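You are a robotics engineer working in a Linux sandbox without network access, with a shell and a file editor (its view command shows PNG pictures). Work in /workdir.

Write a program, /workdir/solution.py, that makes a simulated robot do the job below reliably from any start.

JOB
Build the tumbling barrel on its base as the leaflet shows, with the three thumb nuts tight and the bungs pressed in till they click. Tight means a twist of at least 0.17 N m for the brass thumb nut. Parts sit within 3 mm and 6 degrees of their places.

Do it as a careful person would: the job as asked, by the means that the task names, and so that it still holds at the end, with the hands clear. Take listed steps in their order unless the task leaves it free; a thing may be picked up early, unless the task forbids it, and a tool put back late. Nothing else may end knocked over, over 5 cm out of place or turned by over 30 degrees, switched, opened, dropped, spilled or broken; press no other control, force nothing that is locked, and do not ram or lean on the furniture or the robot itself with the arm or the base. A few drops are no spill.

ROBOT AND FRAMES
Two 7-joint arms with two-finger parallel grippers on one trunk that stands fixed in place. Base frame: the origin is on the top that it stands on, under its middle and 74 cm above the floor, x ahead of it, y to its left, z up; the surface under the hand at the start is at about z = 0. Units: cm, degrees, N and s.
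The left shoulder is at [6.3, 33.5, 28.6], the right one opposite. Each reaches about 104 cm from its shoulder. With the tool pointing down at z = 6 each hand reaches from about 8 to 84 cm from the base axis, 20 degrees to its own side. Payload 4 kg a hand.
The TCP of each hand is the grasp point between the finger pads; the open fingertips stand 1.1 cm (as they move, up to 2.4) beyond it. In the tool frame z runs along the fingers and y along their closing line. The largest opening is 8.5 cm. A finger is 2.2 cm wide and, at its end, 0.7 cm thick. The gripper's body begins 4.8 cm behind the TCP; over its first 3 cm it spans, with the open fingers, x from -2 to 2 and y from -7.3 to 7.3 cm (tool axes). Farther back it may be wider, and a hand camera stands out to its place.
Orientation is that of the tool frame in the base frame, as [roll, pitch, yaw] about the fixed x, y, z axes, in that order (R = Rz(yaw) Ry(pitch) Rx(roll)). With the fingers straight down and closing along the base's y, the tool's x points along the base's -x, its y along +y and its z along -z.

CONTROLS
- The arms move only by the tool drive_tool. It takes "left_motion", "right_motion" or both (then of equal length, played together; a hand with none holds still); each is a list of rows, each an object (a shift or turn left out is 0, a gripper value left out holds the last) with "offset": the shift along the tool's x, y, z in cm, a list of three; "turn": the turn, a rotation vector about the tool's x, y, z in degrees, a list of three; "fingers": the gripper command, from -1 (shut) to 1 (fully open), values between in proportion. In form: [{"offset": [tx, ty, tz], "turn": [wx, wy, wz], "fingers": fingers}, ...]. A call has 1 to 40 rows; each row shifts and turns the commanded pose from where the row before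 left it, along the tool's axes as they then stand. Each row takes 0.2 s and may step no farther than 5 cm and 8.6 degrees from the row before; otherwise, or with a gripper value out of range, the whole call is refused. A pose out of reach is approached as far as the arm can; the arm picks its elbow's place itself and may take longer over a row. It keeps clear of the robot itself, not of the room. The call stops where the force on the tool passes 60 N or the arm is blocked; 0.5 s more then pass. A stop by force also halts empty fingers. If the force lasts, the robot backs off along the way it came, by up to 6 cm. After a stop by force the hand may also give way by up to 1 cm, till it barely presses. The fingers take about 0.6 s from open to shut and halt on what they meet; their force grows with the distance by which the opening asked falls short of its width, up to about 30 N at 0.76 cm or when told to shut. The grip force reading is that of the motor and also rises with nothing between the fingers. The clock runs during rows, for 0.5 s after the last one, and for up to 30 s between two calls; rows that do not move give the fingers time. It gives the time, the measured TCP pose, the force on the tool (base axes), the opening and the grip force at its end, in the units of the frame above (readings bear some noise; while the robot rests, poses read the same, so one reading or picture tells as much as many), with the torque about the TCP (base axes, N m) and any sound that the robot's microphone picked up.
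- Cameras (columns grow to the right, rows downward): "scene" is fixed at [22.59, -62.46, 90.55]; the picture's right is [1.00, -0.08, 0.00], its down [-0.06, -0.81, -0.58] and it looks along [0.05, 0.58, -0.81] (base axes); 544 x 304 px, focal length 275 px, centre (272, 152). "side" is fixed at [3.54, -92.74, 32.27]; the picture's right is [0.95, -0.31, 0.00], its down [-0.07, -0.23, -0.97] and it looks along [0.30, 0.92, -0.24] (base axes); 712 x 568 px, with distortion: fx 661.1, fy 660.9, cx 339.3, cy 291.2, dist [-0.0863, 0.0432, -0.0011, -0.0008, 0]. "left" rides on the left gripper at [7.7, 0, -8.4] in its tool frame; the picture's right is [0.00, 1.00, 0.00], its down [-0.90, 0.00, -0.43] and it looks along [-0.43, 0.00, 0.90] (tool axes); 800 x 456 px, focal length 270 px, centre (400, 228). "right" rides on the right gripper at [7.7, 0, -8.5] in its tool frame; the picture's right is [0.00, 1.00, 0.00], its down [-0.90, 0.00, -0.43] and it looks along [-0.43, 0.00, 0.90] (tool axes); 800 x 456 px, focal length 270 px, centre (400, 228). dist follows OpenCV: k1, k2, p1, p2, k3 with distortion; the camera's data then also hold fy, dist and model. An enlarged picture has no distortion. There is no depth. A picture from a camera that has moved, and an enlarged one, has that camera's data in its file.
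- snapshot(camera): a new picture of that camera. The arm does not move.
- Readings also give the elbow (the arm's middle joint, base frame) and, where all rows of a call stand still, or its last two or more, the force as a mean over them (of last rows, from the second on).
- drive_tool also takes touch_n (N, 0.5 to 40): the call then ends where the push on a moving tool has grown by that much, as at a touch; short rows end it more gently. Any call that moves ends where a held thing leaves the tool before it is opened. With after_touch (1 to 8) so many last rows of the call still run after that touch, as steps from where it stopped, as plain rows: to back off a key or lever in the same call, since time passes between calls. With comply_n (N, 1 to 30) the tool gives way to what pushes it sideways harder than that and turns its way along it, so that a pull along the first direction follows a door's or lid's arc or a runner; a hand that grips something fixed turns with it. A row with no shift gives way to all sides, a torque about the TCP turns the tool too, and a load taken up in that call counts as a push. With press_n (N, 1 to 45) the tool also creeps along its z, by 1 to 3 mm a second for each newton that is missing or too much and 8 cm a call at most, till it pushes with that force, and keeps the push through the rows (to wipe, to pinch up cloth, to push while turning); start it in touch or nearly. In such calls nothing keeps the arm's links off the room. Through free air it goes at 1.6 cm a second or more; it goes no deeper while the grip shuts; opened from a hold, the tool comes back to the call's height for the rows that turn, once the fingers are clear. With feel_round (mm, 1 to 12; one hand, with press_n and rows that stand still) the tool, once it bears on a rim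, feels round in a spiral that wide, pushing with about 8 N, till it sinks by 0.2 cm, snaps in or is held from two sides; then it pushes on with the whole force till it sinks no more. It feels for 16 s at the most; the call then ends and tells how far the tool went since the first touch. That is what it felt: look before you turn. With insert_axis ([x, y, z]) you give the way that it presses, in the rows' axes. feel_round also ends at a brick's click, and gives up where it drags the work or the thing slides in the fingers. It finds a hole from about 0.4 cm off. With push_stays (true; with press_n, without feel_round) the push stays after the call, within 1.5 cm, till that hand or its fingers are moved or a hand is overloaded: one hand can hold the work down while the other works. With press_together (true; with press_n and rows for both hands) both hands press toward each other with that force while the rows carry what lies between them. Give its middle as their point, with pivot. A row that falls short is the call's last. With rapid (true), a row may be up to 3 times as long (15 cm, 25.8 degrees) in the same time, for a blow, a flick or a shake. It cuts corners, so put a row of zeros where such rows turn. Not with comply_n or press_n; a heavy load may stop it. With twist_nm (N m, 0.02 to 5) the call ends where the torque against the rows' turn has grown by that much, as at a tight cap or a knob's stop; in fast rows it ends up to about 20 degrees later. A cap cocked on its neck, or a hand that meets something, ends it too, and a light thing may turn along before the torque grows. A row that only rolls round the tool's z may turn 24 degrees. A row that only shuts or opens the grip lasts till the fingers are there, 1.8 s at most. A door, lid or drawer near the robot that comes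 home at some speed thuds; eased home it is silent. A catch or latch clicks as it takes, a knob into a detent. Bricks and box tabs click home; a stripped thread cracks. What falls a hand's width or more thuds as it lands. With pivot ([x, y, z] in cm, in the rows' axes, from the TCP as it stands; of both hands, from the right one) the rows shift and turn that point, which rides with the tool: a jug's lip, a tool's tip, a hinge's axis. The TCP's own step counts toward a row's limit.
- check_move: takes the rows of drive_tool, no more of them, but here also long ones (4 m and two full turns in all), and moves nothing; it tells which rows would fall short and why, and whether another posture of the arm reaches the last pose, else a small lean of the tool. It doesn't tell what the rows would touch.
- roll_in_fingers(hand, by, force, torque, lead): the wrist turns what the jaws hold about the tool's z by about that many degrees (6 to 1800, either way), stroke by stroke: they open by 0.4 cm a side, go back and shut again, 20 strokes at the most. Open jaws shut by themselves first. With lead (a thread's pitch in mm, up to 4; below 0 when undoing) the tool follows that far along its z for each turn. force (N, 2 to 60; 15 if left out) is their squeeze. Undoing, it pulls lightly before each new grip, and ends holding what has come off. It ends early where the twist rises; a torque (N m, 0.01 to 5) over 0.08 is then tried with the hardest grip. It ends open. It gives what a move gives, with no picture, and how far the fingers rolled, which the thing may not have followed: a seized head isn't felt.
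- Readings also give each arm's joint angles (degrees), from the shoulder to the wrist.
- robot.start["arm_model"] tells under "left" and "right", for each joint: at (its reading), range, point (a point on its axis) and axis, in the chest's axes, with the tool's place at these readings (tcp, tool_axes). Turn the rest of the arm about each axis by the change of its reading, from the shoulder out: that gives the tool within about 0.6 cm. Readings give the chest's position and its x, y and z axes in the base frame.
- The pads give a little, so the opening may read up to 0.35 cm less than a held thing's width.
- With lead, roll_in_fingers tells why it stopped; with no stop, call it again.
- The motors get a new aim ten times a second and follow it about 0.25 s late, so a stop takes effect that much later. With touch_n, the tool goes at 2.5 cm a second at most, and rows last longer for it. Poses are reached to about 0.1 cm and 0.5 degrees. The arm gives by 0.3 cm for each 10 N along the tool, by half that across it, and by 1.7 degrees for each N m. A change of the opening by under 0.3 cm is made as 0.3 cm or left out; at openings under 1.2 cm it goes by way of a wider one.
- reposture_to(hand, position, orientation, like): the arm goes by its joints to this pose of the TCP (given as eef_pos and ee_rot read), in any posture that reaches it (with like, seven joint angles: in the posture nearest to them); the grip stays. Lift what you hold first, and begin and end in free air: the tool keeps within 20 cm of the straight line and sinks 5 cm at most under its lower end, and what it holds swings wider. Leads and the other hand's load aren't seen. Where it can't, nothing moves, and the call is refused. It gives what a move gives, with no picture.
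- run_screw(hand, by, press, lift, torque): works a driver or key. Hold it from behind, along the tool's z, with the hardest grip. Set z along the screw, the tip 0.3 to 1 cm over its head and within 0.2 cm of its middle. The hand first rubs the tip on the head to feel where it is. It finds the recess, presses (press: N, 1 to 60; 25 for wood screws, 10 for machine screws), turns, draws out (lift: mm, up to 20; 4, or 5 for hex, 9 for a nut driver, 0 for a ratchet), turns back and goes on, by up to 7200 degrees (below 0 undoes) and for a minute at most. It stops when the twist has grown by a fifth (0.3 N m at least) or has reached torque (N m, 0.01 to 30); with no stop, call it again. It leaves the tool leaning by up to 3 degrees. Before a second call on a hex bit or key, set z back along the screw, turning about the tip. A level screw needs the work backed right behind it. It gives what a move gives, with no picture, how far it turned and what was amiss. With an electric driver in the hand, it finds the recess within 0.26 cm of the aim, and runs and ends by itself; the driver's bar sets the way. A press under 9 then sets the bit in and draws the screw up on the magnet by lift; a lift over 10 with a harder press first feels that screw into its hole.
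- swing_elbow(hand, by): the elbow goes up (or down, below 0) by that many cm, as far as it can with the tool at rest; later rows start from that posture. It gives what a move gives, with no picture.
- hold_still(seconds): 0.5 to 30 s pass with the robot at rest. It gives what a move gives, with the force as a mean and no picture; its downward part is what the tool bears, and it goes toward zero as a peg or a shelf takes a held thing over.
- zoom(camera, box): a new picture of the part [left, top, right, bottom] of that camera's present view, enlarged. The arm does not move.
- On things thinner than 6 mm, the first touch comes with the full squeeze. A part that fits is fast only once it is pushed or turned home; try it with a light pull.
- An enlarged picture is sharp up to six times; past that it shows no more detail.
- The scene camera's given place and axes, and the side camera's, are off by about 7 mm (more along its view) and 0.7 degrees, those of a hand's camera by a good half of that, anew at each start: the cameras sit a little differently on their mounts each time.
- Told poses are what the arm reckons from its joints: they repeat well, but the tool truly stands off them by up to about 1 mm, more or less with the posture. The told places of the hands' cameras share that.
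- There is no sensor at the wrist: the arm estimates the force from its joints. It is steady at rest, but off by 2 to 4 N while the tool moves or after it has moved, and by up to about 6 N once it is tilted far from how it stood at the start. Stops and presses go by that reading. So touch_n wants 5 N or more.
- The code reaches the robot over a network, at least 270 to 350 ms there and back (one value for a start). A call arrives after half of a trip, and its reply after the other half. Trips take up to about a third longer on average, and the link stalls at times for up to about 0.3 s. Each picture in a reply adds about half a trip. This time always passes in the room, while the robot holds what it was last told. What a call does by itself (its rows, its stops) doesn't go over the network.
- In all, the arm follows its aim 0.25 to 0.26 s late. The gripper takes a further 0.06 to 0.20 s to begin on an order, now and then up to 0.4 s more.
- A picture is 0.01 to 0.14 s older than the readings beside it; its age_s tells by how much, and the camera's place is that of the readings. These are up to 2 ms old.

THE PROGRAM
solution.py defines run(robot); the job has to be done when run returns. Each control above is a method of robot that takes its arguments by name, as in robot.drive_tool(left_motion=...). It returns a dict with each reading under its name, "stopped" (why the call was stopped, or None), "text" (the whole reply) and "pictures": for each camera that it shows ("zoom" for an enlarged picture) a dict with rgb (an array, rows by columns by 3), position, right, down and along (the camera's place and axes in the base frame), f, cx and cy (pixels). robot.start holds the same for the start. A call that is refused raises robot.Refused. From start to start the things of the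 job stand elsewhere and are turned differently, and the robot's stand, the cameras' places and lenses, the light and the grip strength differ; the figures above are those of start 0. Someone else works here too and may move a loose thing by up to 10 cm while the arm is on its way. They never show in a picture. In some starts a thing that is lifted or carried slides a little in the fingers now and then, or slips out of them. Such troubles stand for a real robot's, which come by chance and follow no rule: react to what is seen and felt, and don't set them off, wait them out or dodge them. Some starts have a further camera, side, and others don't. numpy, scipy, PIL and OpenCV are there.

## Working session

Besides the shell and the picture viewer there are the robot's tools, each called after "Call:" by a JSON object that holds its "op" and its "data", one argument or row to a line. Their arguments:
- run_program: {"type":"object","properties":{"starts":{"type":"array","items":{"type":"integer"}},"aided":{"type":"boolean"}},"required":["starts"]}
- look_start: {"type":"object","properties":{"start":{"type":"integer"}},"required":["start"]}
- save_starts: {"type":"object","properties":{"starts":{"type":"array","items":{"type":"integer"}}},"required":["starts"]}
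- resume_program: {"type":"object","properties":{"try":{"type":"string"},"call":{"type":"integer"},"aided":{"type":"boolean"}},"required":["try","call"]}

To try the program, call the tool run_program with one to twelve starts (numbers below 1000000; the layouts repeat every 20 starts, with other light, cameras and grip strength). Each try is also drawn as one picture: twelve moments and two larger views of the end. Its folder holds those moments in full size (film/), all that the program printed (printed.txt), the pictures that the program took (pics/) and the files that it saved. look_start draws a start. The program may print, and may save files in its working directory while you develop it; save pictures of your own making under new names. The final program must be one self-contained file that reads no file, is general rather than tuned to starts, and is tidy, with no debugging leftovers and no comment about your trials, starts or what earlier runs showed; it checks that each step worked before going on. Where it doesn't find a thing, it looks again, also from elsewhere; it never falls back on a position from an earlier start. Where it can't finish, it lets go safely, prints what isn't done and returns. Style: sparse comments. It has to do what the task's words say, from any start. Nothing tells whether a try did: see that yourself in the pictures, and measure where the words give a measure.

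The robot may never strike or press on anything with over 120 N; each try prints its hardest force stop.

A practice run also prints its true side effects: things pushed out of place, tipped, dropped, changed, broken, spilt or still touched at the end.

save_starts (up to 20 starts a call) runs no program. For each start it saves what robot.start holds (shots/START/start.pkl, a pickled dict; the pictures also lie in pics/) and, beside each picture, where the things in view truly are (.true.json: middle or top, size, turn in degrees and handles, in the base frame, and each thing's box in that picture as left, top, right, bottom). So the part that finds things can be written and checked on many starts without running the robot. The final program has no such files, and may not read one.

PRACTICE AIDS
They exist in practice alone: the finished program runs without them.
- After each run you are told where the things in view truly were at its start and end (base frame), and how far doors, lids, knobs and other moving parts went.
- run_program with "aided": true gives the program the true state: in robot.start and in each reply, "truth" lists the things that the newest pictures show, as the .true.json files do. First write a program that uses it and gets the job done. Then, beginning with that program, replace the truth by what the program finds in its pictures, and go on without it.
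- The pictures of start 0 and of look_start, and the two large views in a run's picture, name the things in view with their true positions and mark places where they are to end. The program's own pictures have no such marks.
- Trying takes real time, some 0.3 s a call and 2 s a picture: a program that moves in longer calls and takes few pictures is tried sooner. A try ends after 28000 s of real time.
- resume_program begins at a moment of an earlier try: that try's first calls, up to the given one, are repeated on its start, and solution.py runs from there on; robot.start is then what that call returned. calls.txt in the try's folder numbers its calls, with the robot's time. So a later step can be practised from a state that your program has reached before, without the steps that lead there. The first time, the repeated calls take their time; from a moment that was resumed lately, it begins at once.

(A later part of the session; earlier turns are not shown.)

```bash
cd /workdir; cat dev/src/a_math.py dev/src/b_arm.py
```

```text
"""Builds the tumbling barrel on its base. Units: cm, degrees, N."""
from contextlib import contextmanager, suppress
from functools import cached_property, lru_cache
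from itertools import combinations, islice, product

import cv2
import numpy as np
from scipy.ndimage import binary_fill_holes, gaussian_filter1d
from scipy.optimize import least_squares
from scipy.spatial.transform import Rotation

UP = np.array([0.0, 0.0, 1.0])


class Trouble(Exception):
    """The job can't go on."""


class Setback(Exception):
    """A step went wrong and may be tried again."""


# ---------------------------------------------------------------- poses (4 x 4)

def shift(x=0.0, y=0.0, z=0.0):
    T = np.eye(4)
    T[:3, 3] = x, y, z
    return T


def turn(vector):
    T = np.eye(4)
    T[:3, :3] = cv2.Rodrigues(np.radians(np.asarray(vector, float)))[0]
    return T


def rx(angle):
    return turn([angle, 0, 0])


def ry(angle):
    return turn([0, angle, 0])


def rz(angle):
    return turn([0, 0, angle])


def many(shifts, turns):
    poses = np.tile(np.eye(4), (len(shifts), 1, 1))
    poses[:, :3, 3], poses[:, :3, :3] = shifts, Rotation.from_rotvec(np.radians(turns)).as_matrix()
    return poses


def inverse(T):
    return np.linalg.inv(T)


def apply(T, points):
    return np.asarray(points) @ T[:3, :3].T + T[:3, 3]


def rotation(T):
    return np.degrees(Rotation.from_matrix(T[:3, :3]).as_rotvec())


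def placed(point, T):
    T = T.copy()
    T[:3, 3] = point
    return T


def raised(T, z):
    return placed([T[0, 3], T[1, 3], z], T)


def wrap(angle):
    return (angle + 180) % 360 - 180


def unit(angle):
    return np.array([np.cos(np.radians(angle)), np.sin(np.radians(angle)), 0.0])


def heading(vector):
    return np.degrees(np.arctan2(vector[1], vector[0]))


def norm(vector):
    return np.linalg.norm(vector, axis=-1)


def apart(A, B):
    return norm(A[:2, 3] - B[:2, 3])


def lean(T):
    return np.degrees(np.arccos(np.clip(T[2, 2], -1, 1)))


def along(axis):
    """A turn that takes z to the axis and leaves y level."""
    return rz(heading(axis)) @ ry(np.degrees(np.arccos(np.clip(axis[2] / norm(axis), -1, 1))))


def down(yaw, pitch=0.0):
    """Fingers down, the camera's side toward yaw; pitch swings the fingers to that side."""
    return rz(yaw) @ rx(180) @ ry(pitch)


# ---------------------------------------------------------------- arms

MOUNT = shift(7.70, 0, -8.485) @ rz(90) @ rx(-25.5)
FOCAL, CENTRE = 270.5, np.array([400.0, 228.0])
TIP = 2.43
WIDE = 8.5


def tip(opening):
    """How far the fingertips stand beyond the TCP."""
    return min(TIP, (5.68 ** 2 - (opening / 2 - 0.55) ** 2) ** 0.5 - 3.2)


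class Arm:
    def __init__(self, robot, name):
        self.robot, self.name = robot, name
        self.error, self.wood, self.load, self.holds, self.dropped = np.eye(4), None, None, [], None
        self.read_model(robot.start['arm_model'][name], np.array(robot.start['chest position']))
        self.read(robot.start)
        self.aim, self.first_view = self.T, View(self, robot.start['pictures'][name])
        outward = 55 * np.sign(self.shoulder[1])
        self.home = shift(*(self.shoulder + 44 * unit(outward) + 7 * UP)) @ down(outward)

    def read_model(self, model, chest):
        """Straightens the told arm to get its shoulder, link lengths and joint senses."""
        T, axes, points = np.eye(4), [], []
        for axis, point, angle in zip(np.array(model['axis']), np.array(model['point']), model['at']):
            axes.append(T[:3, :3] @ axis)
            points.append(apply(T, point) + chest)
            T = T @ shift(*point) @ turn(-angle * axis / norm(axis)) @ shift(*-point)
        self.sense = np.sign([axis[1 if i % 2 else 2] for i, axis in enumerate(axes)])
        self.flange = np.eye(4)
        self.flange[:3, :3] = np.round(T[:3, :3] @ np.array(model['tool_axes']).T)
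        self.shoulder = np.array([points[0][0], points[0][1], points[1][2]])
        self.links = np.diff([points[1][2], points[3][2], points[5][2], (apply(T, model['tcp']) + chest)[2]])
        self.limit = np.array(model['range'])[:, 1]

    def joints(self, T):
        """Joint angles for a tool pose with the elbow up, or None."""
        upper, fore, hand = self.links
        wrist = T[:3, 3] - hand * T[:3, 2] - self.shoulder
        span = norm(wrist)
        bend = (span ** 2 - upper ** 2 - fore ** 2) / (2 * upper * fore)
        if abs(bend) >= 1:
            return None
        q1, q4 = heading(wrist), np.degrees(np.arccos(bend))
        q2 = np.degrees(np.arccos(wrist[2] / span) - np.arccos((span ** 2 + upper ** 2 - fore ** 2) / (2 * span * upper)))
        rest = (rz(q1) @ ry(q2 + q4)).T @ T @ self.flange.T
        q5, q6 = heading(rest[:, 2]), lean(rest)
        q7 = heading(((rz(q5) @ ry(q6)).T @ rest)[:, 0])
        return np.array([q1, q2, 0, q4, q5, q6, q7]) * self.sense

    def strain(self, T):
        """How awkward a tool pose is; infinite out of reach or with the wrist at the other arm."""
        q = self.joints(T)
        if q is None or min(q[3], abs(q[5])) < 12 or np.any(abs(q[:6]) > self.limit[:6] - [30, 5, 0, 2.5, 65, 4]):
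            return np.inf
        if norm((T[:3, 3] - self.links[2] * T[:3, 2] - self.shoulder * [1, -1, 1])[:2]) < 14:
            return np.inf
        return ((max(0, abs(q[6]) - 80) / 40) ** 2 + max(0, q[3] - 137) / 4 + (max(0, 50 - q[3]) / 12) ** 2
                + (q[4] / 70) ** 2 + max(0, 25 - abs(q[5])) / 6)

    def read(self, reply):
        self.reply = reply
        self.T = shift(*reply[self.name + '_eef_pos'])
        self.T[:3, :3] = Rotation.from_euler('xyz', reply[self.name + '_ee_rot'], degrees=True).as_matrix()
        self.q = np.array(reply[self.name + '_joint angles'])
        self.opening, self.force = reply[self.name + '_opening'], np.array(reply[self.name + '_ft_force'])

    def drive(self, way, opening=None, step=4.8, **options):
        """Leads the commanded pose through the poses of way; False if it was stopped."""
        rows, last, free = [], self.aim, True
        for T in way:
            move = inverse(last) @ T
            count = int(max(1, np.ceil(norm(move[:3, 3]) / step), np.ceil(norm(rotation(move)) / 8.4)))
            spin = rotation(move) / count
            rows += [{'offset': (turn(-i * spin)[:3, :3] @ move[:3, 3] / count).tolist(), 'turn': spin.tolist()}
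                     for i in range(count)]
            last = T
        if opening is not None:
            rows[0]['fingers'] = float(np.clip(opening / 4.26 - 1, -1, 1))
        while rows and free:
            self.read(self.robot.drive_tool(**{self.name + '_motion': rows[:40]}, **options))
            rows, free = rows[40:], not self.reply['stopped'] and 'out of reach' not in self.reply['text']
        if 'as far along as the tool got' in self.reply['text']:
            trail = np.linspace([self.aim, *way[:-1]], way, 600).reshape(-1, 4, 4)
            self.aim = trail[np.argmin(norm(trail[:, :3, 3] - self.T[:3, 3]))]
        else:
            self.aim = last if free else self.T
        self.feel_load()
        return free

    def feel_load(self):
        if self.load and ('left the tool' in self.reply['text'] or self.opening < 0.25):
            self.dropped, self.load = self.held(), None
            raise Setback('it slipped out of the fingers')

    def held(self, view=None):
        """The load in the base frame, now or when the view was taken."""
        return Thing(self.load.kind, (view.tool if view else self.T) @ self.load.T)

    def arrived(self, T, within=0.22):
        miss = inverse(self.T) @ T
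        return norm(miss[:3, 3]) < within and norm(rotation(miss)) < 4 * within

    def go(self, *way, **options):
        """A move through free air."""
        free = self.drive(way, **options)
        if free and not self.arrived(way[-1]):
            self.aim = self.T
            free = self.drive(way[-1:]) and self.arrived(way[-1], 0.6)
        if not free:
            raise Setback('the arm was held up')

    def step(self, T, view, **options):
        """From where the view was taken to T: up before sideways, sideways before down."""
        T = T @ inverse(view.tool) @ self.aim
        corner = raised(T, self.aim[2, 3]) if T[2, 3] < self.aim[2, 3] else raised(self.aim, T[2, 3])
        return self.drive([corner, T], step=0.5, **options)

    def grip(self, opening):
        self.drive([self.aim], opening=opening)

    def wiggle(self, radius):
        """Presses down while the hand goes round in a small circle."""
        middle = self.aim
        self.drive([shift(*(radius * unit(angle))) @ middle for angle in range(0, 720, 45)] + [middle],
                   press_n=12, insert_axis=(-middle[2, :3]).tolist())
        self.aim = raised(middle, self.T[2, 3])

    def feel_in(self, force):
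        self.drive([self.aim] * 8, press_n=force, feel_round=3)
        self.aim = self.T

    def roll(self, angle):
        """Screws on the nut between the fingers; True once it is tight."""
        self.read(self.robot.roll_in_fingers(hand=self.name, by=angle, force=15, torque=0.25, lead=1.0))
        self.aim = self.T
        if self.opening < 1:
            self.dropped = Thing(NUT, self.T)
            raise Setback('it fell off the rod')
        return 'rose to the torque' in self.reply['text']

    def polar(self, T):
        """Azimuth and radius round the shoulder, height, wrist turn and lean of a tool pose."""
        radial = T[:3, 3] - self.shoulder
        local = rz(-heading(radial)) @ placed([0, 0, 0], T)
        axis = np.cross(-UP, local[:3, 2])
        tilt = axis / max(norm(axis), 1e-9) * (180 - lean(local))
        return np.r_[heading(radial), norm(radial[:2]), T[2, 3], heading((turn(-tilt) @ local)[:, 0]), tilt]

    def way(self, T, height, bulge=0):
        """From above the hand to above T, round the shoulder and without winding the wrist past its end."""
        first, last = (self.polar(raised(end, max(height, end[2, 3]))) for end in (self.aim, T))
        wound = -self.q[6] * self.sense[6]
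        first[3] = wound + wrap(first[3] - wound)
        change = last - first
        count = int(max(norm([np.radians(change[0]) * max(first[1], last[1]), abs(change[1]) + 3 * abs(bulge), change[2]]) / 4.5,
                        norm([abs(change[0] + change[3]), *change[4:]]) / 7.8)) + 2
        steps = np.linspace(first, last, count)
        steps[:, 1] += bulge * np.sin(np.linspace(0, np.pi, count))
        return [raised(shift(*(self.shoulder + radius * unit(azimuth))), z) @ rz(azimuth) @ turn(tilt) @ down(wrist)
                for azimuth, radius, z, wrist, *tilt in steps]

    def lowered(self, T, floor):
        """The pose, or the first one under it and over floor that is in reach."""
        poses = (raised(T, z) for z in np.arange(T[2, 3], floor, -2))
        return next((P for P in poses if self.strain(P) < np.inf), T)

    def twisted(self):
        q = self.joints(self.T)
        return q is not None and max(abs(wrap(self.q - q))[[0, 2, 6]]) > 40

    def reposture(self):
        T = self.aim
        with suppress(self.robot.Refused):
            self.read(self.robot.reposture_to(
                hand=self.name, position=T[:3, 3].tolist(), like=self.joints(self.T).tolist(),
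                orientation=Rotation.from_matrix(T[:3, :3]).as_euler('xyz', degrees=True).tolist()))
        self.aim = T if self.arrived(T) else self.T

    def picture(self, points=None):
        """The whole view, or one enlarged to show the points."""
        if points is None:
            return View(self, self.robot.snapshot(camera=self.name)['pictures'][self.name])
        seen = apply(inverse(self.T @ MOUNT @ self.error), points)
        pixels = np.clip(CENTRE + FOCAL * seen[:, :2] / np.maximum(seen[:, 2:], 1e-3), 0, 2 * CENTRE)
        half = CENTRE * np.clip(np.max((np.ptp(pixels, axis=0) / 2 + 10) / CENTRE), 1 / 5, 1)
        middle = np.clip((pixels.min(0) + pixels.max(0)) / 2, half, 2 * CENTRE - half)
        box = np.clip(np.r_[middle - half, middle + half], 0, np.r_[2 * CENTRE, 2 * CENTRE])
        return View(self, self.robot.zoom(camera=self.name, box=box.tolist())['pictures']['zoom'])
```

```bash
cd /workdir; sed -n 1,420p dev/src/e_job.py
```

```text
# ---------------------------------------------------------------- the job

CARRY = 17.8
PITCHES = (0, 10, -10, 15, -15, 20, -20, 25, -25, 30, -30)
STILL = (0.35, 0.35, 0.03, 0.3, 0.3, 1.5)
SNUG = (0.5, 0.5, 0.4, 3, 3, 6)
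NUDGES = [(0, 0), (0, 0), (0.12, 0), (-0.12, 0), (0, 0.12), (0, -0.12), (0.25, 0), (-0.25, 0)]


def tipping(edge):
    """The way of a fingertip that tips a stave up against an edge at x = 0. It can't stand on an edge lower than it is
    thick, so there it is turned over."""
    arc = [apply(shift(-0.4 * unit(angle)[1]) @ ry(angle), [-9.75, 0, 0]) + 0.15 * unit(angle)[0] * UP
           for angle in range(0, 91 if edge > 0.7 else 106, 5)]
    return [(-12.2, 0, 0.15), (-9, 0, 0.15), *arc]


def behind(point, way, yaw, pitch):
    """The pose at which the shut fingers' tip, about to push along way, is at a point."""
    T = down(heading(way) + yaw, pitch)
    points = apply(T, hand_points(0.0))
    tips = points[points[:, 2] < points[:, 2].min() + 0.5]
    front = tips.mean(0) + way * ((tips - tips.mean(0)) @ way).max()
    return shift(*(point - front)[:2], max(point[2], 0.12) - tips[:, 2].min()) @ T


def circle(point, radius):
    return np.array([point + radius * unit(angle) for angle in range(0, 360, 30)])


class Job:
    def __init__(self, robot):
        self.arms = [Arm(robot, 'right'), Arm(robot, 'left')]
        self.arm, self.able = self.arms[0], []
        self.fixed = [Thing(COLUMN, raised(shift(*point), 0)) for point in (UP, *(arm.shoulder for arm in self.arms))]
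        self.built, self.loose, self.ignored, self.failed, self.offset = [], [], (), [], np.zeros(2)

    @property
    def things(self):
        return [thing for thing in self.fixed + self.built + self.loose if thing not in self.ignored]

    @property
    def roof(self):
        """The plate, once it is mounted."""
        return next((part for part in self.built if part.kind is PLATE), None)

    @contextmanager
    def without(self, *things):
        """For plans made as if these things were gone."""
        self.ignored = things
        yield
        self.ignored = ()

    def missing(self, kind):
        return sum(len(places) for other, places in STEPS if other is kind) - sum(thing.kind is kind for thing in self.things)

    def filled(self, kind, place):
        return any(part.kind is kind and apart(part.T, self.base.T @ place) < 1 for part in self.built)

    # ------------------------------------------------------------ moving

    def clearance(self, points, skip=None):
        return min(thing.distance(points) for thing in self.things if thing is not skip)

    def cost(self, arm, T, opening, part=None, lift=0.0, least=0.05, limit=np.inf):
        """How awkward and how tight it is to bring the hand down to T from lift above it; infinite over the limit."""
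        points = apply(T, hand_points(opening))
        if points[:, 2].min() < 0.03:
            return np.inf
        strain = max(arm.strain(T), arm.strain(shift(z=lift) @ T))
        if strain >= limit or part and part.distance(points) < 0.03:
            return np.inf
        clear = self.clearance(points, part)
        tried = sum(np.linalg.norm((T - other) * [3, 3, 3, 1]) < 1 for other in self.failed)
        return strain + 2 * max(0, 1.2 - clear) + 30 * max(0, -clear) + 3 * tried if clear > least else np.inf

    def squeeze(self, arm, T, opening, part, lift, limit):
        """The cost of a pinch at which the fingers may brush other things or reach in under the plate."""
        points = apply(T, hand_points(opening))
        if self.roof and self.roof.distance(points[points[:, 2] > 6]) < 0.3:
            return np.inf
        with self.without(self.roof):
            cost = self.cost(arm, T, opening, part, lift, -0.3, limit)
        return cost if cost == np.inf else max(cost, self.cost(arm, self.beside(shift(z=2.5) @ T, opening), opening, part, lift, -0.3))

    def beside(self, T, opening):
        """The pose, drawn out from under the plate if the hand is there."""
        points = apply(T, hand_points(opening))
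        if not self.roof or T[2, 3] > 9 or self.roof.distance(points) > 0:
            return T
        out = unit(heading(T[:3, 3] - self.base.at()))
        return next(shift(*run * out) @ T for run in range(1, 60) if self.roof.distance(points + run * out) > 1.2)

    def route(self, T, opening=0.0):
        """The lowest of the roomiest ways to above T and the step to go it at, or None."""
        arm = self.arm
        points, cramped = hand_points(max(arm.opening, opening)), arm.strain(arm.aim) == np.inf
        load = apply(arm.load.T, arm.load.kind.edges[::3, :3]) if arm.load else points[:0]
        spare = {thing: thing.distance(apply(raised(arm.aim, 30), np.r_[points, load])) - 0.1 for thing in self.things}
        least, best = 0.1, None
        for height, bulge in product(np.arange(min(arm.aim[2, 3], T[2, 3], 46), 48, 2), (0, -7, 7, -14, -24)):
            way = [arm.lowered(P, T[2, 3]) for P in arm.way(T, height, bulge)]
            easy = [arm.strain(P) < np.inf for P in way[1:]]
            if all(easy) or cramped and easy[-1] and easy == sorted(easy):
                path = np.array([np.r_[apply(P, points), apply(P, load) - 1.2 * UP] for P in way])
                path = np.linspace(path[:-1], path[1:], 3).reshape(-1, 3)
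                room = path[:, 2].min()
                for thing in self.things:
                    if room > least and (distance := thing.distance(path)) <= spare[thing]:
                        room = min(room, distance)
                if room > 1.8:
                    return way, 4.8
                if room > least:
                    least, best = 0.7 if room < 0.7 else 1.8, (way, 1.2)
        return best

    def move(self, T, opening=None):
        """Takes the hand to T; with a load, it stays above T at the height of the way."""
        beside = self.beside(T, opening or 0.0)
        way, step = self.route(beside, opening or 0.0) or (None, None)
        if not way:
            raise Setback('there is no clear way')
        self.arm.go(*way, *(way[-1:] if self.arm.load else [beside, T]), opening=opening, step=step)

    def rise(self):
        """Straight up and out of the work; there the arm may untwist."""
        arm = self.arm
        if arm.aim[2, 3] < 20:
            arm.drive([shift(z=2) @ arm.aim, self.beside(shift(z=2) @ arm.aim, arm.opening)], step=1)
            arm.drive([raised(arm.aim, 22)])
        if arm.twisted() and not arm.load:
            arm.drive([raised(arm.aim, max(arm.aim[2, 3], 27))])
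            arm.reposture()

    def park(self):
        self.move(self.arm.home)
        if self.arm.twisted():
            self.arm.reposture()

    def use(self, arm):
        if arm is not self.arm:
            self.park()
            self.arm = arm

    # ------------------------------------------------------------ finding things

    def survey(self, reach):
        for self.arm in self.arms:
            self.arm.go(raised(self.arm.aim, max(self.arm.aim[2, 3], 32)))
        self.park()
        views = []
        for arm in self.arms:
            self.use(arm)
            for azimuth in np.array([-35, 0, 40]) * np.sign(arm.shoulder[1]):
                self.move(shift(*(arm.shoulder + reach * unit(azimuth) + 13 * UP)) @ down(azimuth / 2, 8), 0.0)
                self.rise()
                views.append(arm.picture())
            met, base = next(sweep(BASE_TOPS, views, range(0, 120, 4)))
            also, rack = next(sweep(RACK_TOPS, views, range(0, 360, 3)))
            if met > 0.4 and also > 0.2:
                break
        else:
            raise Setback('the base and the rack are not to be seen')
        self.base = Thing(BASE, max((base @ rz(angle) for angle in BASE.turns), key=lambda T: T[:, 1] @ rack[:, 1]))
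        self.built = [self.base]
        self.furnish(rack)
        self.able = [arm for arm in self.arms if apart(self.base.T, shift(*arm.shoulder)) < 74 and self.calibrate(arm)]
        self.furnish(self.measure_rack())
        guesses = [(shift(y=y) @ self.leaflet.T, (2, 3, 0.05, 0.2, 0.5, 5), 0) for y in (-4, 0, 4)]
        self.leaflet.T, _ = best_fit(LEAFLET, guesses, views, [], placed(self.leaflet.T[:3, 3], self.station))
        for view in views:
            if view.arm in self.able:
                self.notice(view)

    def furnish(self, rack):
        self.rack, self.station = Thing(RACK, rack), rack @ shift(y=-18)
        self.leaflet = Thing(LEAFLET, self.station @ shift(15.5, 1) @ rx(90))
        self.fixed[3:] = [self.rack, self.leaflet, Thing(STRIP, self.station), Thing(WALL, self.station),
                          *(Thing(NEXT_BENCH, self.station @ shift(y=y)) for y in (80, -100))]
        self.loose = [Thing(kind, rack @ T) for kind, T in STOCK]

    def calibrate(self, arm):
        self.use(arm)
        radial, views = self.base.T[:3, 3] - arm.shoulder, []
        azimuth, radius = heading(radial), norm(radial[:2])
        above = shift(*(self.base.T[:3, 3] + 22 * UP + (np.clip(radius, 33, 60) - radius) * unit(azimuth)))
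        rim = np.r_[circle(self.base.at(0), 10.5), circle(self.base.at(0), 12)]
        for wrist, aside in ((90, 6), (0, -9), (0, 9), (-90, -6), (-45, 0), (45, 0)):
            with suppress(Setback):
                self.move(above @ down(azimuth + wrist) @ shift(y=aside), WIDE)
                views.append(arm.picture(rim))
            if len(views) >= 4 and calibrate(arm, views, self.base, self.fixed + self.loose):
                arm.wood = np.median(np.concatenate([view.hues_at(rim[view.shows(rim, self.things)]) for view in views]), 0)
                return True
        return False

    def measure_rack(self):
        views, stocked = [], Thing(STOCKED, self.rack.T)
        for view in islice(self.look_round(apply(self.rack.T, [0, 7, 11]), stocked.corners(), 14), 5):
            views.append(view)
            if len(views) > 1:
                T, share = fit(stocked, views, (2, 2, 0.05, 0.1, 0.1, 4), pivot=stocked.T @ shift(y=7))
                if share > 0.45:
                    return T
        raise Setback('the rack is not to be made out')

    def look_round(self, point, frame, distance):
        """Views of a point from ever new sides, the easiest first; frame is what they are to show."""
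        stands, sides = [], []
        for arm, yaw, pitch, more in product(self.able, range(0, 360, 30), (0, -20, 20, -40, 40), (0, 7, 14)):
            T = shift(*point) @ down(yaw, pitch) @ shift(z=-distance - more)
            stands.append((arm.strain(T) + abs(pitch) / 12 + more / 4 + 5 * (arm is not self.arm), arm, T))
        for cost, arm, T in sorted(stands, key=lambda stand: stand[0]):
            eye = (T @ MOUNT)[:3, 3]
            side = (eye - point) / norm(eye - point)
            if (cost < np.inf and all(side @ other < 0.9 for other in sides) and self.cost(arm, T, WIDE, least=2) < np.inf
                    and not any(thing.hides(eye, np.array([point]))[0] for thing in self.things if thing.distance([point]) > 0)):
                with suppress(Setback):
                    self.use(arm)
                    self.move(T, WIDE)
                    sides.append(side)
                    yield arm.picture(frame)

    def sightings(self, kind, view):
        """Where patches of a kind's colour and size lie on the bench or on the barrel."""
        others, points = [thing for thing in self.things if thing in self.built or thing.kind not in (PLATE, NUT, BUNG)], []
        for pixel, area in view.patches(kind):
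            point = view.cast(pixel, 11.8 + kind.height / 2)
            if not self.roof or norm((point - self.base.at())[:2]) > 9.7:
                point = view.cast(pixel, 0.2 + kind.height / 2)
            seen, on_bench = apply(inverse(view.camera), point), apply(inverse(self.station), point)[:2]
            area *= seen[2] ** 3 / norm(seen) / view.f ** 2 / (np.pi * kind.radius ** 2)
            if (0.3 < area < 1.8 and np.all((on_bench > BENCH[0]) & (on_bench < BENCH[1]))
                    and view.shows(point[None], [thing for thing in others if thing.kind not in (RACK, BASE)])[0]):
                points.append(point)
        return points

    def notice(self, view, known=None):
        """Brings the list of the coloured parts up to date."""
        for kind in (PLATE, NUT, BUNG):
            points = self.sightings(kind, view)
            for part in [part for part in self.loose if part.kind is kind and part is not known]:
                others = [thing for thing in self.things if thing.kind is not kind]
                if all(norm(point - part.at()) > kind.radius for point in points) and view.shows(part.corners()[::9], others).all():
                    self.loose.remove(part)
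            for point in points:
                if all(norm(part.at() - point) > 1.6 * kind.radius for part in self.things if part.kind is kind):
                    self.loose.append(Thing(kind, shift(*(point - (0.2 + kind.height / 2) * UP))))

    def plausible(self, part, views):
        """Whether a part at this pose is clear of the bench and the known things, and shows its colour."""
        middle = part.kind.height / 2 * UP
        core = apply(part.T, np.concatenate([middle + (part.kind.corners - middle) * [0.9, 0.9, z] for z in (0.15, 0.5)]))
        # The flanks of upright metal mirror the bench.
        face = apply(part.T, part.kind.corners * [0.9, 0.9, 0] + 2 * middle) if part.kind.hues is GREY and lean(part.T) < 30 else core
        tinted = np.concatenate([view.tinted(part.kind, face[view.shows(face, self.things)]) for view in views])
        return (tinted.sum() > (0.15 if part.kind is NUT else 0.4) * len(tinted) + 3 and part.corners()[:, 2].min() > -0.5
                and not any(thing.holds(core).mean() > 0.2 for thing in self.things))

    def likeliest(self, kind, found, views):
        """The best poses that a search finds in the views."""
        for view in views:
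            view.sound(self.things)
        poses = (T for _, T in sorted(found, key=lambda find: -find[0]))
        return list(islice((T for T in poses if self.plausible(Thing(kind, T), views)), 6))

    def suspects(self, kind, views, near):
        """Long parts that the views seem to show, the likeliest first: lying, standing, or slid into a holder or a seat."""
        upright = [self.rack.T @ T for other, T in STOCK if other is kind]
        upright += [self.base.T @ T for other, places in STEPS if other is kind for T in places]
        upright += standing(kind, views, near) if kind.hues is GREY else []
        guesses = [(T, SNUG, 0) for T in self.likeliest(kind, pick_out(kind, views, near, self.things), views)]
        guesses += [(T, STILL, 0) for T in upright if self.plausible(Thing(kind, T), views)]
        found = []
        for T, share in ranked_fits(kind, guesses, views, self.things):
            known = [part.at() for part in found + self.things if part.kind is kind]
            if share > 0.4 and self.missing(kind) > 0 and all(norm(Thing(kind, T).at() - middle) > 1.6 for middle in known):
                found.append(Thing(kind, T))
                self.loose.append(found[-1])
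                yield found[-1]

    def search(self, kind, point):
        """Looks round a point for parts that aren't accounted for, and gives those it finds."""
        known, views = list(self.loose), []
        for view in islice(self.look_round(point, np.r_[circle(point * [1, 1, 0], 17), [point]], 20), 4):
            views.append(view)
            self.notice(view)
            if not kind.long and any(part.kind is kind and part not in known for part in self.loose):
                break
        new = [part for part in self.loose if part.kind is kind and part not in known]
        for part in islice(self.suspects(kind, views, point), 2) if kind.long and len(views) > 1 else new:
            if part in self.loose and self.examine(part):
                yield part

    def comb(self, kind, point):
        """Searches ever farther from a point while parts of a kind are missing."""
        cells = [apply(self.station, [x, y, 4]) for x, y in product((-24, 0, 24), (-48, -24, 0, 22, 40))]
        cells += [*circle(self.base.at(0.2), 13)[1::4]]
        for cell in [point, *sorted(cells, key=lambda cell: norm(cell - point))]:
            if self.missing(kind) > 0:
                yield from self.search(kind, cell)

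    def examine(self, part):
        """Finds how a loose part lies from close views; False if it isn't there."""
        kind, views = part.kind, []
        self.loose.remove(part)
        around = np.r_[part.corners(), circle(part.at(), kind.radius + 2)]
        top = np.r_[part.at()[:2], around[:, 2].max() - 1]
        for view in islice(self.look_round(top, around, 8 + max(kind.radius, kind.height / 2)), 4):
            views.append(view)
            for guesses in self.guesses(part, views) if len(views) > 1 else ():
                T, share = best_fit(kind, guesses, views, self.things)
                if share > 0.6 - 0.03 * len(views) and self.plausible(Thing(kind, T), views):
                    part.T, part.doubted = T, False
                    part.square_up()
                    self.loose.append(part)
                    self.notice(self.arm.picture(), part)
                    return True
        return False

    def guesses(self, part, views):
        """Lists of poses that a part may have, the likelier list first."""
        kind, half, same = part.kind, shift(z=-part.kind.height / 2), [(part.T, SNUG, 0.02)]
        if kind.long:
            yield same + [(T @ rz(yaw), (1.2, 1.2, 0.5, 6, 6, 15), 0.05)
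                          for T, yaw in product((part.T, shift(z=-part.corners()[:, 2].min()) @ part.T), kind.yaws)]
            return
        point = crossing(kind, views, part.at())
        if point is None:
            return
        if kind is PLATE:
            yield same + [(shift(*point[:2]) @ rz(yaw), (1.5, 1.5, 0.05, 0.3, 0.3, 12), 0) for yaw in range(0, 120, 20)]
            poses = self.likeliest(kind, scatter(kind, [point], views), views)
            yield [(T @ rz(yaw), (0.7, 0.7, 0.7, 5, 5, 22), 0) for T, yaw in product(poses, (0, 40, 80))]
            return
        yield same + [(shift(*point) @ rx(flip) @ half, (0.45, 0.45, 0.5, tilt, tilt, 0.1), tilt / 400)
                      for flip, tilt in product((0, 180), (0.2, 22))]
        yield [(shift(*point) @ turn(tilt * unit(side)) @ half, (0.35, 0.35, 0.35, 14, 14, 0.1), 0)
               for tilt, side in product((20, 40, 62, 90, 112, 158), range(0, 360, 30))]

    def parts(self, kind, goal):
        """Loose parts of a kind, each known to be there: one that fell, then the listed ones, then any on the bench."""
        dropped, self.arm.dropped = self.arm.dropped, None
        if dropped:
            yield from (part for part in self.comb(dropped.kind, np.r_[dropped.at()[:2], 4]) if part.kind is kind)

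        def urgency(part):
            plan = self.plan(part, goal)
            return not part.doubted, not plan, plan and round(lean(plan[1]))

        for part in sorted((part for part in self.loose if part.kind is kind), key=urgency):
            if part in self.loose:
                if kind.long and not part.doubted or self.examine(part):
                    yield part
                else:
                    yield from self.comb(kind, part.at())
        yield from self.comb(kind, self.base.at())

    # ------------------------------------------------------------ taking parts

    def easiest_turn(self, arm, kind, G, goal, part=None):
        """The cost and the angle of the turn about the goal that best suits a hand at the pose G on the part."""
        best, seat = (np.inf, 0), apply(goal, [1.4 * UP])
        for angle in kind.turns:
            T = goal @ rz(angle) @ G
            extra = (kind is NUT) * abs(arm.polar(T)[3] - 80) / 20
            extra += 1.5 * any(other.hides((T @ MOUNT)[:3, 3], seat)[0] for other in self.built[1:] if kind is not PLATE)
            best = min(best, (extra + self.cost(arm, T, kind.width + 0.6, part, CARRY - goal[2, 3], limit=best[0] - extra), angle))
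        return best

    def plan(self, part, goal):
        """The easiest way to take an upright part to the goal: arm, its pose on the part, width and opening, or None."""
        kind, best, plan = part.kind, np.inf if lean(part.T) < 8 else 0, None
        for pitch, arm, yaw in product((0,) if kind in (NUT, BUNG) else PITCHES, self.able, kind.yaws):
            cost, G = abs(pitch) / 5 + 3.5 * (arm is not self.arm), kind.grasp(yaw, pitch)
            if cost < best:
                pick, angle = min((self.cost(arm, part.T @ rz(a) @ G, kind.width + 1.5, part, CARRY), a) for a in kind.turns)
                if cost + pick < best and (total := cost + pick + self.easiest_turn(arm, kind, G, goal, part)[0]) < best:
                    best, plan = total, (arm, rz(angle) @ G, kind.width, kind.width + 1.5)
        return plan

    def take(self, part, arm, G, width, opening, lift=2.5):
        """Grips a part with the hand at the pose G on it, and lifts it a little."""
        self.use(arm)
        self.failed.append(part.T @ G)
        part.doubted, tips = True, (part.T @ G @ shift(z=TIP))[2, 3]
        self.move(shift(z=part.corners()[:, 2].max() + 2.5 - tips) @ part.T @ G, opening)
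        free = True
        for left in range(3, -1, -1):
            view = arm.picture(part.corners())
            guesses = [(part.T, STILL, 0), (part.T, (0.3, 0.3, 0.03, 5, 5, 1.5), 0.2)]
            T, share = best_fit(part.kind, guesses, [view], [thing for thing in self.things if thing is not part], shift(*part.T[:3, 3]))
            if share < 0.33:
                raise Setback('it has moved')
            part.T = T
            miss = inverse(view.tool) @ T @ G
            if norm(miss[:3, 3]) < (0.12 if free and left else 0.3):
                break
            if not (free and left):
                raise Setback('the fingers met something')
            free = arm.step(T @ G, view, touch_n=10)
        arm.grip(0.0)
        if not (BUNG.width if part.kind is BUNG else width) - 0.3 < arm.opening < width + 0.3:
            arm.grip(opening)
            raise Setback('the grip failed')
        self.loose.remove(part)
        arm.holds = [shift(x=miss[0, 3], z=miss[2, 3]) @ inverse(part.kind.righted(G, width))]
        arm.load, start = Thing(part.kind, arm.holds[0]), arm.aim
        way = [shift(z=lift) @ start, self.beside(shift(z=lift) @ start, width)]
        if lift and not arm.drive(way, step=0.5, touch_n=12 + np.clip(arm.force[2], 0, 20)):
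            arm.drive([start], step=0.5, touch_n=20)
            self.loose.append(self.let_go())
            raise Setback('it is stuck')
        self.failed.pop()

    def fetch(self, kind, place):
        """Takes a part so that it can go to its place, or brings one a step nearer to that."""
        goal, stuck = self.base.T @ place, None
```

```bash
cd /workdir; sed -n 421,840p dev/src/e_job.py
```

```text
        for part in self.parts(kind, goal):
            if part.is_at(goal) and kind not in (NUT, BUNG):
                self.loose.remove(part)
                return self.built.append(part)
            if plan := self.plan(part, goal):
                if kind in (NUT, BUNG) and apart(part.T, goal) < 0.7:
                    self.take(part, *plan, lift=0)
                    return self.fasten(place) and self.check(kind, place)
                return self.take(part, *plan)
            if self.restage(part, goal) or part.is_prone() and self.tip_up(part):
                return None
            stuck = stuck or part
            if norm((part.at() - self.base.at())[:2]) < 13:
                break
        if not stuck:
            raise Trouble(f'no {kind.name} is to be found')
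        near = sorted((part for part in self.loose if part is not stuck and apart(part.T, stuck.T) < 25),
                      key=lambda part: norm(part.at(0.2) - stuck.at()) - part.kind.radius)
        if not (any(self.restage(part) for part in self.blockers(stuck, goal, near)) or self.shove(stuck)
                or any(self.restage(part) for part in near[:2] if stuck.distance(part.corners()) < 3)
                or self.restage(stuck, goal, tight=True)):
            raise Trouble(f'no {kind.name} is within reach')

    def blockers(self, stuck, goal, near):
        """The fewest of its loose neighbours that have to go before a part can be pinched."""
        spots = self.spots(stuck, goal)
        for count in (1, 2, 3, 5)[:len(near)]:
            with self.without(*near[:count]):
                plan = self.regrip(stuck, spots)
            if plan:
                points = apply(stuck.T @ plan[1], hand_points(plan[3]))
                return sorted(near[:count], key=lambda part: part.distance(points))
        return []

    def spots(self, part, goal=None):
        """Free places on the bench, the handiest first, from which the part could go to the goal, or else out of the way."""
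        kind, found, spots = part.kind, [], []
        for x, y in product(range(-28, 30, 4), range(-50, 40, 4)):
            T = self.station @ shift(x, y)
            area = np.concatenate([circle(T[:3, 3], r) for r in np.linspace(0, kind.radius + 1.5 + kind.height / 5, 4)])
            strain = min(arm.strain(T @ kind.grasp(heading(T[:3, 3] - arm.shoulder), 0)) + 3 * (arm is not self.arm) for arm in self.able)
            if strain < np.inf and T[0, 3] > 14 and self.clearance(area, part) > 2 and (goal is not None or apart(T, part.T) > 18):
                found.append((strain + apart(T, part.T) / 15, T))
        with self.without(part):
            for _, T in sorted(found, key=lambda spot: spot[0]):
                if len(spots) < 7 and all(apart(T, other) > 7 for other in spots) and (goal is None or self.plan(Thing(kind, T), goal)):
                    spots.append(T)
        return spots

    def landings(self, arm, part, G, width, rest, spots, limit=np.inf):
        """The cost and the pose of each way, the easiest first, to put a part down in the attitude rest."""
        goals = [(rank / 5 + arm.strain(spot @ rz(yaw) @ rest @ G), spot @ rz(yaw) @ rest)
                 for (rank, spot), yaw in product(enumerate(spots), range(0, 360, 30)) if rank / 5 < limit]
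        for cost, goal in sorted(goals, key=lambda goal: goal[0]):
            T = shift(z=0.4) @ goal
            if (cost < limit and self.cost(arm, T @ G, min(width + 0.8, WIDE), None if arm.load else Thing(part.kind, T), 10) < cost + 3
                    and self.clearance(apply(goal, part.kind.corners), part) > 1):
                yield cost, goal

    def pinches(self, part):
        """Ways to pinch a part as it lies and to turn it about the fingers' closing line, the plainest first: cost, the
        hand's pose at the part's axis, the width, how far the fingers right the part, and how it can be put down."""
        kind, up, found = part.kind, part.T[2, :3], []
        for (yaw, width), spin, angle in product(kind.holds.items(), kind.turns, range(0, 360, 15)):
            R = rz(spin + yaw) @ ry(angle)
            slant, axis = 90 - np.degrees(np.arccos(np.clip(R[:3, 1] @ up, -1, 1))), np.cross(up, R[:3, 1])
            across = shift(x=(width < 1) * (kind.radius - 0.9) * np.clip(2 * up[0], -1, 1))
            for give in (0, 0.6 * slant, slant) if width < 1 and 12 < abs(slant) < 62 else (0,):
                F = across @ turn(give * axis / max(norm(axis), 1e-9)) @ R
                pitch = 180 - lean(part.T @ F)
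                if pitch < 62 and abs(slant - give) < 30 and (rests := kind.rests(R)):
                    cost = (pitch / 29) ** 2 + abs(slant - give) / 6 + abs(give) / 15 + 1.5 * (width > 3.5) + rests[0][0]
                    found.append((cost, F, width, abs(give), [(more - rests[0][0], rest) for more, rest in rests]))
        return sorted(found, key=lambda pinch: pinch[0])

    def regrip(self, part, spots, tight=False):
        """The easiest way to take a part to one of the spots: arm, its pose on the part, width and opening, or None."""
        kind, best, plan = part.kind, np.inf, None
        for (cost, F, width, give, rests), arm, station in product(self.pinches(part), self.able, kind.stations):
            cost += 3 * (arm is not self.arm)
            if cost >= best:
                continue
            F = part.T @ shift(z=station) @ F
            for depth in (1.2, 0.8, 0.55, 0.33, 0.18, 0.0)[:3 if part.is_prone() and not tight else 6]:
                T = shift(z=abs(F[2, 2]) + 0.8 * abs(F[2, 0]) - depth) @ F @ shift(z=1 - tip(width))
                opening = min(round(width + 1.1 + max(depth, 0.8) * give / 22, 1), WIDE)
                pick = cost + 1.2 - depth + 6 * (depth < 0.3 and kind not in (VANE, STAVE))
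                pick += (self.squeeze if tight else self.cost)(arm, T, opening, part, 12, limit=best - cost)
                if pick < best:
                    G = inverse(part.T) @ T
                    for more, rest in rests:
                        for last, _ in islice(self.landings(arm, part, kind.righted(G, width), width, rest, spots, best - pick - more), 1):
                            best, plan = pick + more + last, (arm, G, width, opening)
                    break
        return plan

    def restage(self, part, goal=None, tight=False):
        """Puts a part where it can be taken anew: upright if that can be done in one go, else on its side."""
        spots = self.spots(part, goal)
        if plan := self.regrip(part, spots, tight):
            self.take(part, *plan)
            self.put_down(spots)
        return plan

    def put_down(self, spots):
        arm, G = self.arm, inverse(self.arm.holds[0])
        for _, rest in arm.load.kind.rests(G):
            for _, goal in islice(self.landings(arm, arm.load, G, arm.opening, rest, spots), 12):
                if self.route(shift(z=2) @ goal @ G):
                    self.failed.append(shift(z=0.4) @ goal @ G)
                    self.move(shift(z=2) @ goal @ G)
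                    self.failed.pop()
                    for height in (0.8, -0.5):
                        view = arm.picture(arm.held().corners())
                        self.fit_load(view, (1.2, 0.06, 1.2, 0.3, 12, 0.3))
                        free = arm.step(shift(z=height) @ goal @ inverse(arm.load.T), view, touch_n=6)
                    if free:
                        arm.drive([shift(z=-3) @ arm.aim], step=0.3, touch_n=6)
                    self.loose.append(self.let_go())
                    return self.rise()
        raise Setback('there is no room to put it down')

    def let_go(self):
        arm = self.arm
        part, arm.load = arm.held(), None
        arm.grip(min(arm.opening + 0.7, WIDE))
        part.doubted = True
        return part

    # ------------------------------------------------------------ pushing parts

    def slides(self, part, moves):
        """How many of the moves a part can follow on the bench before it runs into something."""
        body = apply(part.T, part.kind.edges[::2, :3]) + 0.2 * UP
        spare = {thing: min(thing.distance(body), 0) - 0.1 for thing in self.things if thing is not part}
        for count, move in enumerate(moves):
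            if apply(move, part.at())[0] < min(12, part.at()[0] - 0.5) or any(thing.distance(apply(move, body)) < spare[thing] for thing in spare):
                return count
        return len(moves)

    def easiest_path(self, part, paths, opening):
        """The arm and the path, of those on which the hand would move a part, that are least awkward; or None."""
        best, plan = np.inf, None
        with self.without(part):
            for (rank, path), arm in product(enumerate(paths), self.able):
                worst, extra = 0, 3 * rank / len(paths) + 3 * (arm is not self.arm)
                for T in path[::-1]:
                    if worst + extra < best:
                        worst = max(worst, self.cost(arm, T, opening, limit=best - extra))
                if worst + extra < best:
                    best, plan = worst + extra, (arm, path)
        return plan

    def approach(self, part, arm, path, opening=0.0):
        """Brings the hand down to where a path begins."""
        self.use(arm)
        self.failed.append(path[0])
        self.move(shift(z=part.corners()[:, 2].max() + 2) @ path[0], opening)
        part.doubted = True
        if not arm.drive(path[:1], step=0.5, touch_n=8):
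            raise Setback('the fingers met something')
        return arm, path

    def shove(self, part):
        """Pushes a part along one of its axes, as far as it goes and away from the base."""
        kind, shoves = part.kind, []
        for axis in [UP, -UP, *(unit(90 + angle) for angle in {(spin + yaw) % 360 for spin in kind.turns for yaw in kind.holds})]:
            axis = part.T[:3, :3] @ axis
            if abs(axis[2]) < 0.6:
                way, rear = unit(heading(axis)), part.at() + axis * ((part.corners() - part.at()) @ axis).min()
                for run in range(self.slides(part, [shift(*step * way) for step in range(1, 11)]), 1, -2):
                    shoves.append((run + norm((part.at() + run * way - self.base.at())[:2]), run, way, rear))
        for _, run, way, rear in sorted(shoves, key=lambda shove: -shove[0]):
            starts = (behind(rear - 0.5 * way - depth * UP, way, yaw, pitch)
                      for depth, pitch, yaw in product((0.45, 0.1), (0, 20, -20, 35, -35), range(0, 360, 45)))
            paths = [[shift(*step * way) @ T for step in np.linspace(0, run + 0.5, run + 1)]
                     for T in starts if part.distance(apply(T, hand_points(0.0))) > 0.1]
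            if plan := self.easiest_path(part, paths, 0.0):
                arm, path = self.approach(part, *plan)
                arm.drive(path[1:], step=0.5, touch_n=12)
                part.T = shift(*max(0, (arm.T - path[0])[:3, 3] @ way - 0.5) * way) @ part.T
                arm.drive([shift(*-0.4 * way) @ arm.aim])
                self.rise()
                return True
        return False

    def stops(self):
        """Frames along the low edges that a part can be pushed against, with x into the edge, and the edges' heights."""
        for thing in self.things:
            if thing.kind in (RACK, STRIP, BASE):
                slab = thing.kind.solids[0]
                for a, b in zip(slab.outline, np.roll(slab.outline, -1, 0)):
                    for point in np.linspace(a, b, int(norm(b - a) / 2) + 3)[1:-1]:
                        yield thing.T @ shift(*point) @ rz(heading(b - a) + 90), slab.high

    def tip_up(self, part):
        """Tips a prone stave up against a stop with a fingertip, or first drags it end-on to one."""
        middle, length, drags = part.at() * [1, 1, 0], heading(part.T[:, 2]), []
        for stop, edge in self.stops():
            way, swing = apply(stop, [-5.6, 0, 0]) - middle, wrap(2 * (heading(stop[:, 0]) - length)) / 2
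            drags.append((norm(way) + abs(swing) / 10, way, swing, stop, edge))
        tips = [behind(0 * UP, unit(0), yaw, pitch) for pitch, yaw in product((15, -15, 0), (0, 180))]
        grips = [raised(shift(*part.at(station)), 0.12 + abs(pitch) / 80) @ down(length + yaw, pitch) @ shift(z=-tip(6.2))
                 for station, pitch, yaw in product((0.5, 0.25, 0.75), (0, 20, -20), (0, 180))]
        for size, way, swing, stop, edge in sorted(drags, key=lambda drag: drag[0]):
            moves = [shift(*(middle + share * way)) @ rz(share * swing) @ shift(*-middle) for share in np.linspace(0, 1, int(size) + 2)]
            arcs = [[stop @ shift(*point) @ T for point in tipping(edge)] for T in tips]
            if self.slides(part, moves) < len(moves) or not (arc := self.easiest_path(part, arcs, 0.0)):
                continue
            if size < 1.5:
                arm, path = self.approach(part, *arc)
                arm.drive(path[1:2], step=0.3, touch_n=6)
                bite = shift(*(arm.aim - path[2])[:3, 3] + 0.4 * stop[:3, 0])
                arm.drive([bite @ T for T in path[2:]], step=0.6)
                part.T = stop @ shift(-0.4) @ rz(90)
            elif drag := self.easiest_path(part, [[move @ T for move in moves] for T in grips], 7.8):
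                arm, path = self.approach(part, *drag, 7.8)
                arm.grip(6.2)
                for T in path[1:]:
                    if not arm.drive([T], step=0.5, touch_n=20) and 'left the tool' not in arm.reply['text']:
                        break
                part.T = arm.aim @ inverse(path[0]) @ part.T
                arm.drive([shift(z=0.5) @ arm.aim], step=0.1)
                arm.grip(7.8)
            else:
                continue
            self.rise()
            return True
        return False

    # ------------------------------------------------------------ mounting parts

    def fit_load(self, view, *spreads):
        """Finds how the part lies in the fingers: as before, or slid down, or swung too."""
        arm, size = self.arm, self.arm.load.kind.height / 10
        pivot = placed(apply(view.tool, UP), rz(heading(view.tool[:3, 1]) - 90))
        guesses = [(view.tool @ T, (0.1 * size, 0.06, 0.1 * size, 0.3, 0.7, 0.3), 0) for T in arm.holds]
        corners, last = arm.held(view).corners(), view.tool @ arm.holds[-1]
        if not arm.load.kind.long or view.shows(corners[corners[:, 2] < corners[:, 2].min() + 1], self.things).any():
            guesses += [(shift(z=-1.2 * size ** 0.5) @ last, (0.1 * size, 0.06, 1.3 * size ** 0.5, 0.3, 0.7, 0.3), 0.05),
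                        (shift(z=-0.4) @ last, (0.25 * size, 0.06, 1.3 * size ** 0.5, 0.3, 6 / size ** 0.5, 0.3), 0.2)]
        T, share = best_fit(arm.load.kind, guesses + [(last, spread, 0.12) for spread in spreads], [view], self.things, pivot)
        if share > 0.4:
            arm.load.T = inverse(view.tool) @ T
            if all(np.linalg.norm((arm.load.T - other) * [5, 5, 5, 1]) > 0.3 for other in arm.holds):
                arm.holds[1:] = [arm.load.T]

    def follow_base(self, view, others=(), reach=0):
        """Keeps track of the base, which stands loose, by itself or by the plate on it."""
        anchor = self.roof or self.base
        others, self.base.doubted = [*(thing for thing in self.things if thing is not anchor), *others], False
        if len(view.outline(anchor, others)[0]) < 50:
            return
        guesses = [(anchor.T, (0.25, 0.25, 0.02, 0.05, 0.05, 0.5), 0)]
        shifts, yaws = range(-reach, reach + 1, 3), (0, -40, 40) if reach else (0,)
        guesses += [(shift(x, y) @ anchor.T @ rz(yaw), (1.5, 1.5, 0.02, 0.05, 0.05, 8 + reach), 0.12)
                    for x, y, yaw in product(shifts, shifts, yaws)]
        T, share = best_fit(anchor.kind, guesses, [view], others)
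        if share > 0.45:
            change = raised(shift(*T[:3, 3]) @ rz(heading(T[:, 0])), anchor.T[2, 3]) @ inverse(anchor.T)
            for part in self.built:
                part.T = change @ part.T
        self.base.doubted = 0 < share < 0.35

    def watch(self, place):
        """Looks at the held part and its place. Returns the view and the pose that the part is to reach."""
        arm, kind = self.arm, self.arm.load.kind
        view = arm.picture(np.r_[arm.held().corners(), circle((self.base.T @ place)[:3, 3], 5)])
        self.fit_load(view)
        if kind is not PLATE:
            self.follow_base(view, [arm.held(view)])
        goal = self.base.T @ place
        rod, others = Thing(ROD, raised(goal, 0)), [arm.held(view), *self.built[1:]]
        if kind in (TUBE, NUT) and view.shows(circle(rod.at(1), 0.3), others).all():
            T, share = fit(rod, [view], (0.25, 0.25, 0.01, 0.01, 0.01, 0.1), others)
            if share > 0.5:
                self.offset = T[:2, 3] - rod.T[:2, 3]
        return view, shift(*self.offset) @ goal

    def insert(self, place):
        arm, kind = self.arm, self.arm.load.kind
        cost, angle = self.easiest_turn(arm, kind, inverse(arm.holds[0]), self.base.T @ place)
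        if cost == np.inf or abs(arm.opening - kind.width) > 0.3 or kind in (NUT, BUNG) and lean(arm.load.T) < 170:
            return self.put_down(self.spots(arm.held(), self.base.T @ place))
        place = place @ rz(angle)
        goal = self.base.T @ place
        self.failed.append(goal @ inverse(arm.holds[0]))
        aside = shift(*(0.8 * (kind in (VANE, STAVE)) * unit(heading(goal[:3, 3] - self.base.T[:3, 3]))))
        self.move(aside @ shift(z=kind.entry + 3) @ goal @ inverse(arm.load.T))
        view, goal = self.watch(place)
        if self.base.doubted and kind is not PLATE:
            arm.go(raised(arm.aim, max(arm.aim[2, 3], 30)))
            self.follow_base(arm.picture(), [arm.held()], 12)
            raise Setback('the base has moved')
        if arm.held(view).T[2, 3] > goal[2, 3] + kind.entry + 6:
            arm.step(aside @ shift(z=kind.entry + 3) @ goal @ inverse(arm.load.T), view, touch_n=10)
            view, goal = self.watch(place)
        for nudge in NUDGES:
            for _ in range(3):
                free = arm.step(shift(z=kind.entry + 0.6) @ goal @ inverse(arm.load.T), view, touch_n=10)
                view, goal = self.watch(place)
                if free and abs(arm.held(view).T[2, 3] - goal[2, 3] - kind.entry - 0.6) < 0.4:
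                    break
            T = shift(*(arm.T[:3, :2] @ nudge)[:2], -0.6) @ goal @ inverse(arm.load.T)
            if arm.step(T, view, touch_n=6 if kind in (NUT, BUNG) else 10):
                arm.drive([shift(z=-3) @ arm.aim], step=0.3, touch_n=8)
            if self.fasten(place) if kind in (NUT, BUNG) else self.settle(place):
                return self.check(kind, place)
            view, goal = self.watch(place)
        raise Setback('it does not go in')

    def settle(self, place):
        """Lets go of a part that bears on its seat; one that sticks on the way there is worked home first."""
        arm, kind = self.arm, self.arm.load.kind
        for radius in (0.1, 0.2, 0.2, None):
            view, goal = self.watch(place)
            short = arm.held(view).T[2, 3] - goal[2, 3]
            if short < (0.55 if kind is not PLATE else 0.25 if radius != 0.1 else -1):
                return self.let_go()
            if short > kind.entry - 0.3 or not radius:
                return None
            arm.wiggle(radius)

    def fasten(self, place):
        """Presses in the bung or screws on the nut that bears on its place."""
        arm, goal = self.arm, self.base.T @ place
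        if arm.load.kind is BUNG:
            arm.feel_in(25)
            return ('snap' in arm.reply.get('heard', '') or arm.held().T[2, 3] < goal[2, 3] + 0.15) and self.let_go()
        arm.feel_in(8)
        start, arm.load = shift(*arm.held().T[:3, 3]) @ down(heading(arm.aim[:, 0])), None
        self.offset = np.clip(start[:2, 3] - goal[:2, 3], -0.5, 0.5)
        for angle in (300, 900, 900, 900, 900):
            if arm.roll(angle) and arm.roll(60):
                return True
            arm.go(*arm.way(raised(start, min(arm.T[2, 3], goal[2, 3] + NUT.grasp(0, 0)[2, 3] + 0.45)), 0))
        arm.dropped = Thing(NUT, goal)
        raise Setback('it does not get tight')

    def check(self, kind, place):
        """Looks at a part that was let go at its place."""
        arm, part = self.arm, Thing(kind, self.base.T @ place)
        arm.drive([shift(z=2) @ arm.aim], step=1)
        arm.drive([shift(z=kind.height - kind.level) @ arm.aim], step=3)
        view = arm.picture(np.r_[part.corners(), circle(part.at(0), 5)])
        if kind is not PLATE:
            self.follow_base(view, [part])
        goal = part.T = shift(*self.offset) @ self.base.T @ place
        tilt = kind.height / 8
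        part.T, share = fit(part, [view], (0.2, 0.2, 0.05, tilt, tilt, 1), self.things, goal)
        self.rise()
        self.loose.append(part)
        if not (share > 0.5 and part.is_at(goal) or self.examine(part) and part.is_at(goal)):
            self.arm.dropped = None if part in self.loose else part
            raise Setback('it does not sit in its place')
        self.loose.remove(part)
        self.built.append(part)
        if kind is PLATE:
            self.base.T = raised(part.T @ inverse(place), 0)

    def mount(self, kind, place):
        self.failed, tries = [], 0
        for _ in range(24):
            try:
                tries, self.offset = tries + 1 if self.arm.load else 0, np.zeros(2)
                if not self.arm.load:
                    self.fetch(kind, place)
                elif tries > 3 or self.arm.load.kind is not kind:
                    self.put_down(self.spots(self.arm.held()))
                else:
                    self.insert(place)
            except Setback as setback:
                print(f'{kind.name}: {setback}')
                with suppress(Setback):
                    self.rise()
            if self.filled(kind, place):
                return
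        raise Trouble(f'a {kind.name} could not be mounted')

    def build(self):
        for reach in (40, 50, 34):
            try:
                self.survey(reach)
                break
            except Setback as setback:
                print(setback)
                self.built, self.able = [], []
        else:
            raise Trouble('the work is not to be found')
        for kind, places in STEPS:
            for place in places:
                self.mount(kind, place)

    def withdraw(self):
        if self.arm.load:
            with suppress(Setback):
                self.put_down(self.spots(self.arm.held()))
        if self.arm.load:
            with suppress(Setback):
                self.arm.drive([raised(self.arm.aim, 0)], step=0.5, touch_n=6)
                self.let_go()
        with suppress(Setback):
            self.rise()
            self.park()


def run(robot):
    job = Job(robot)
    try:
        job.build()
    except (Trouble, robot.Refused) as trouble:
        print(f'Stopped: {trouble}.')
    job.withdraw()
    undone = [kind.name for kind, places in STEPS for place in places if not job.filled(kind, place)]
    print(f'Not mounted: {", ".join(undone)}.' if undone else 'The barrel is built.')
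```

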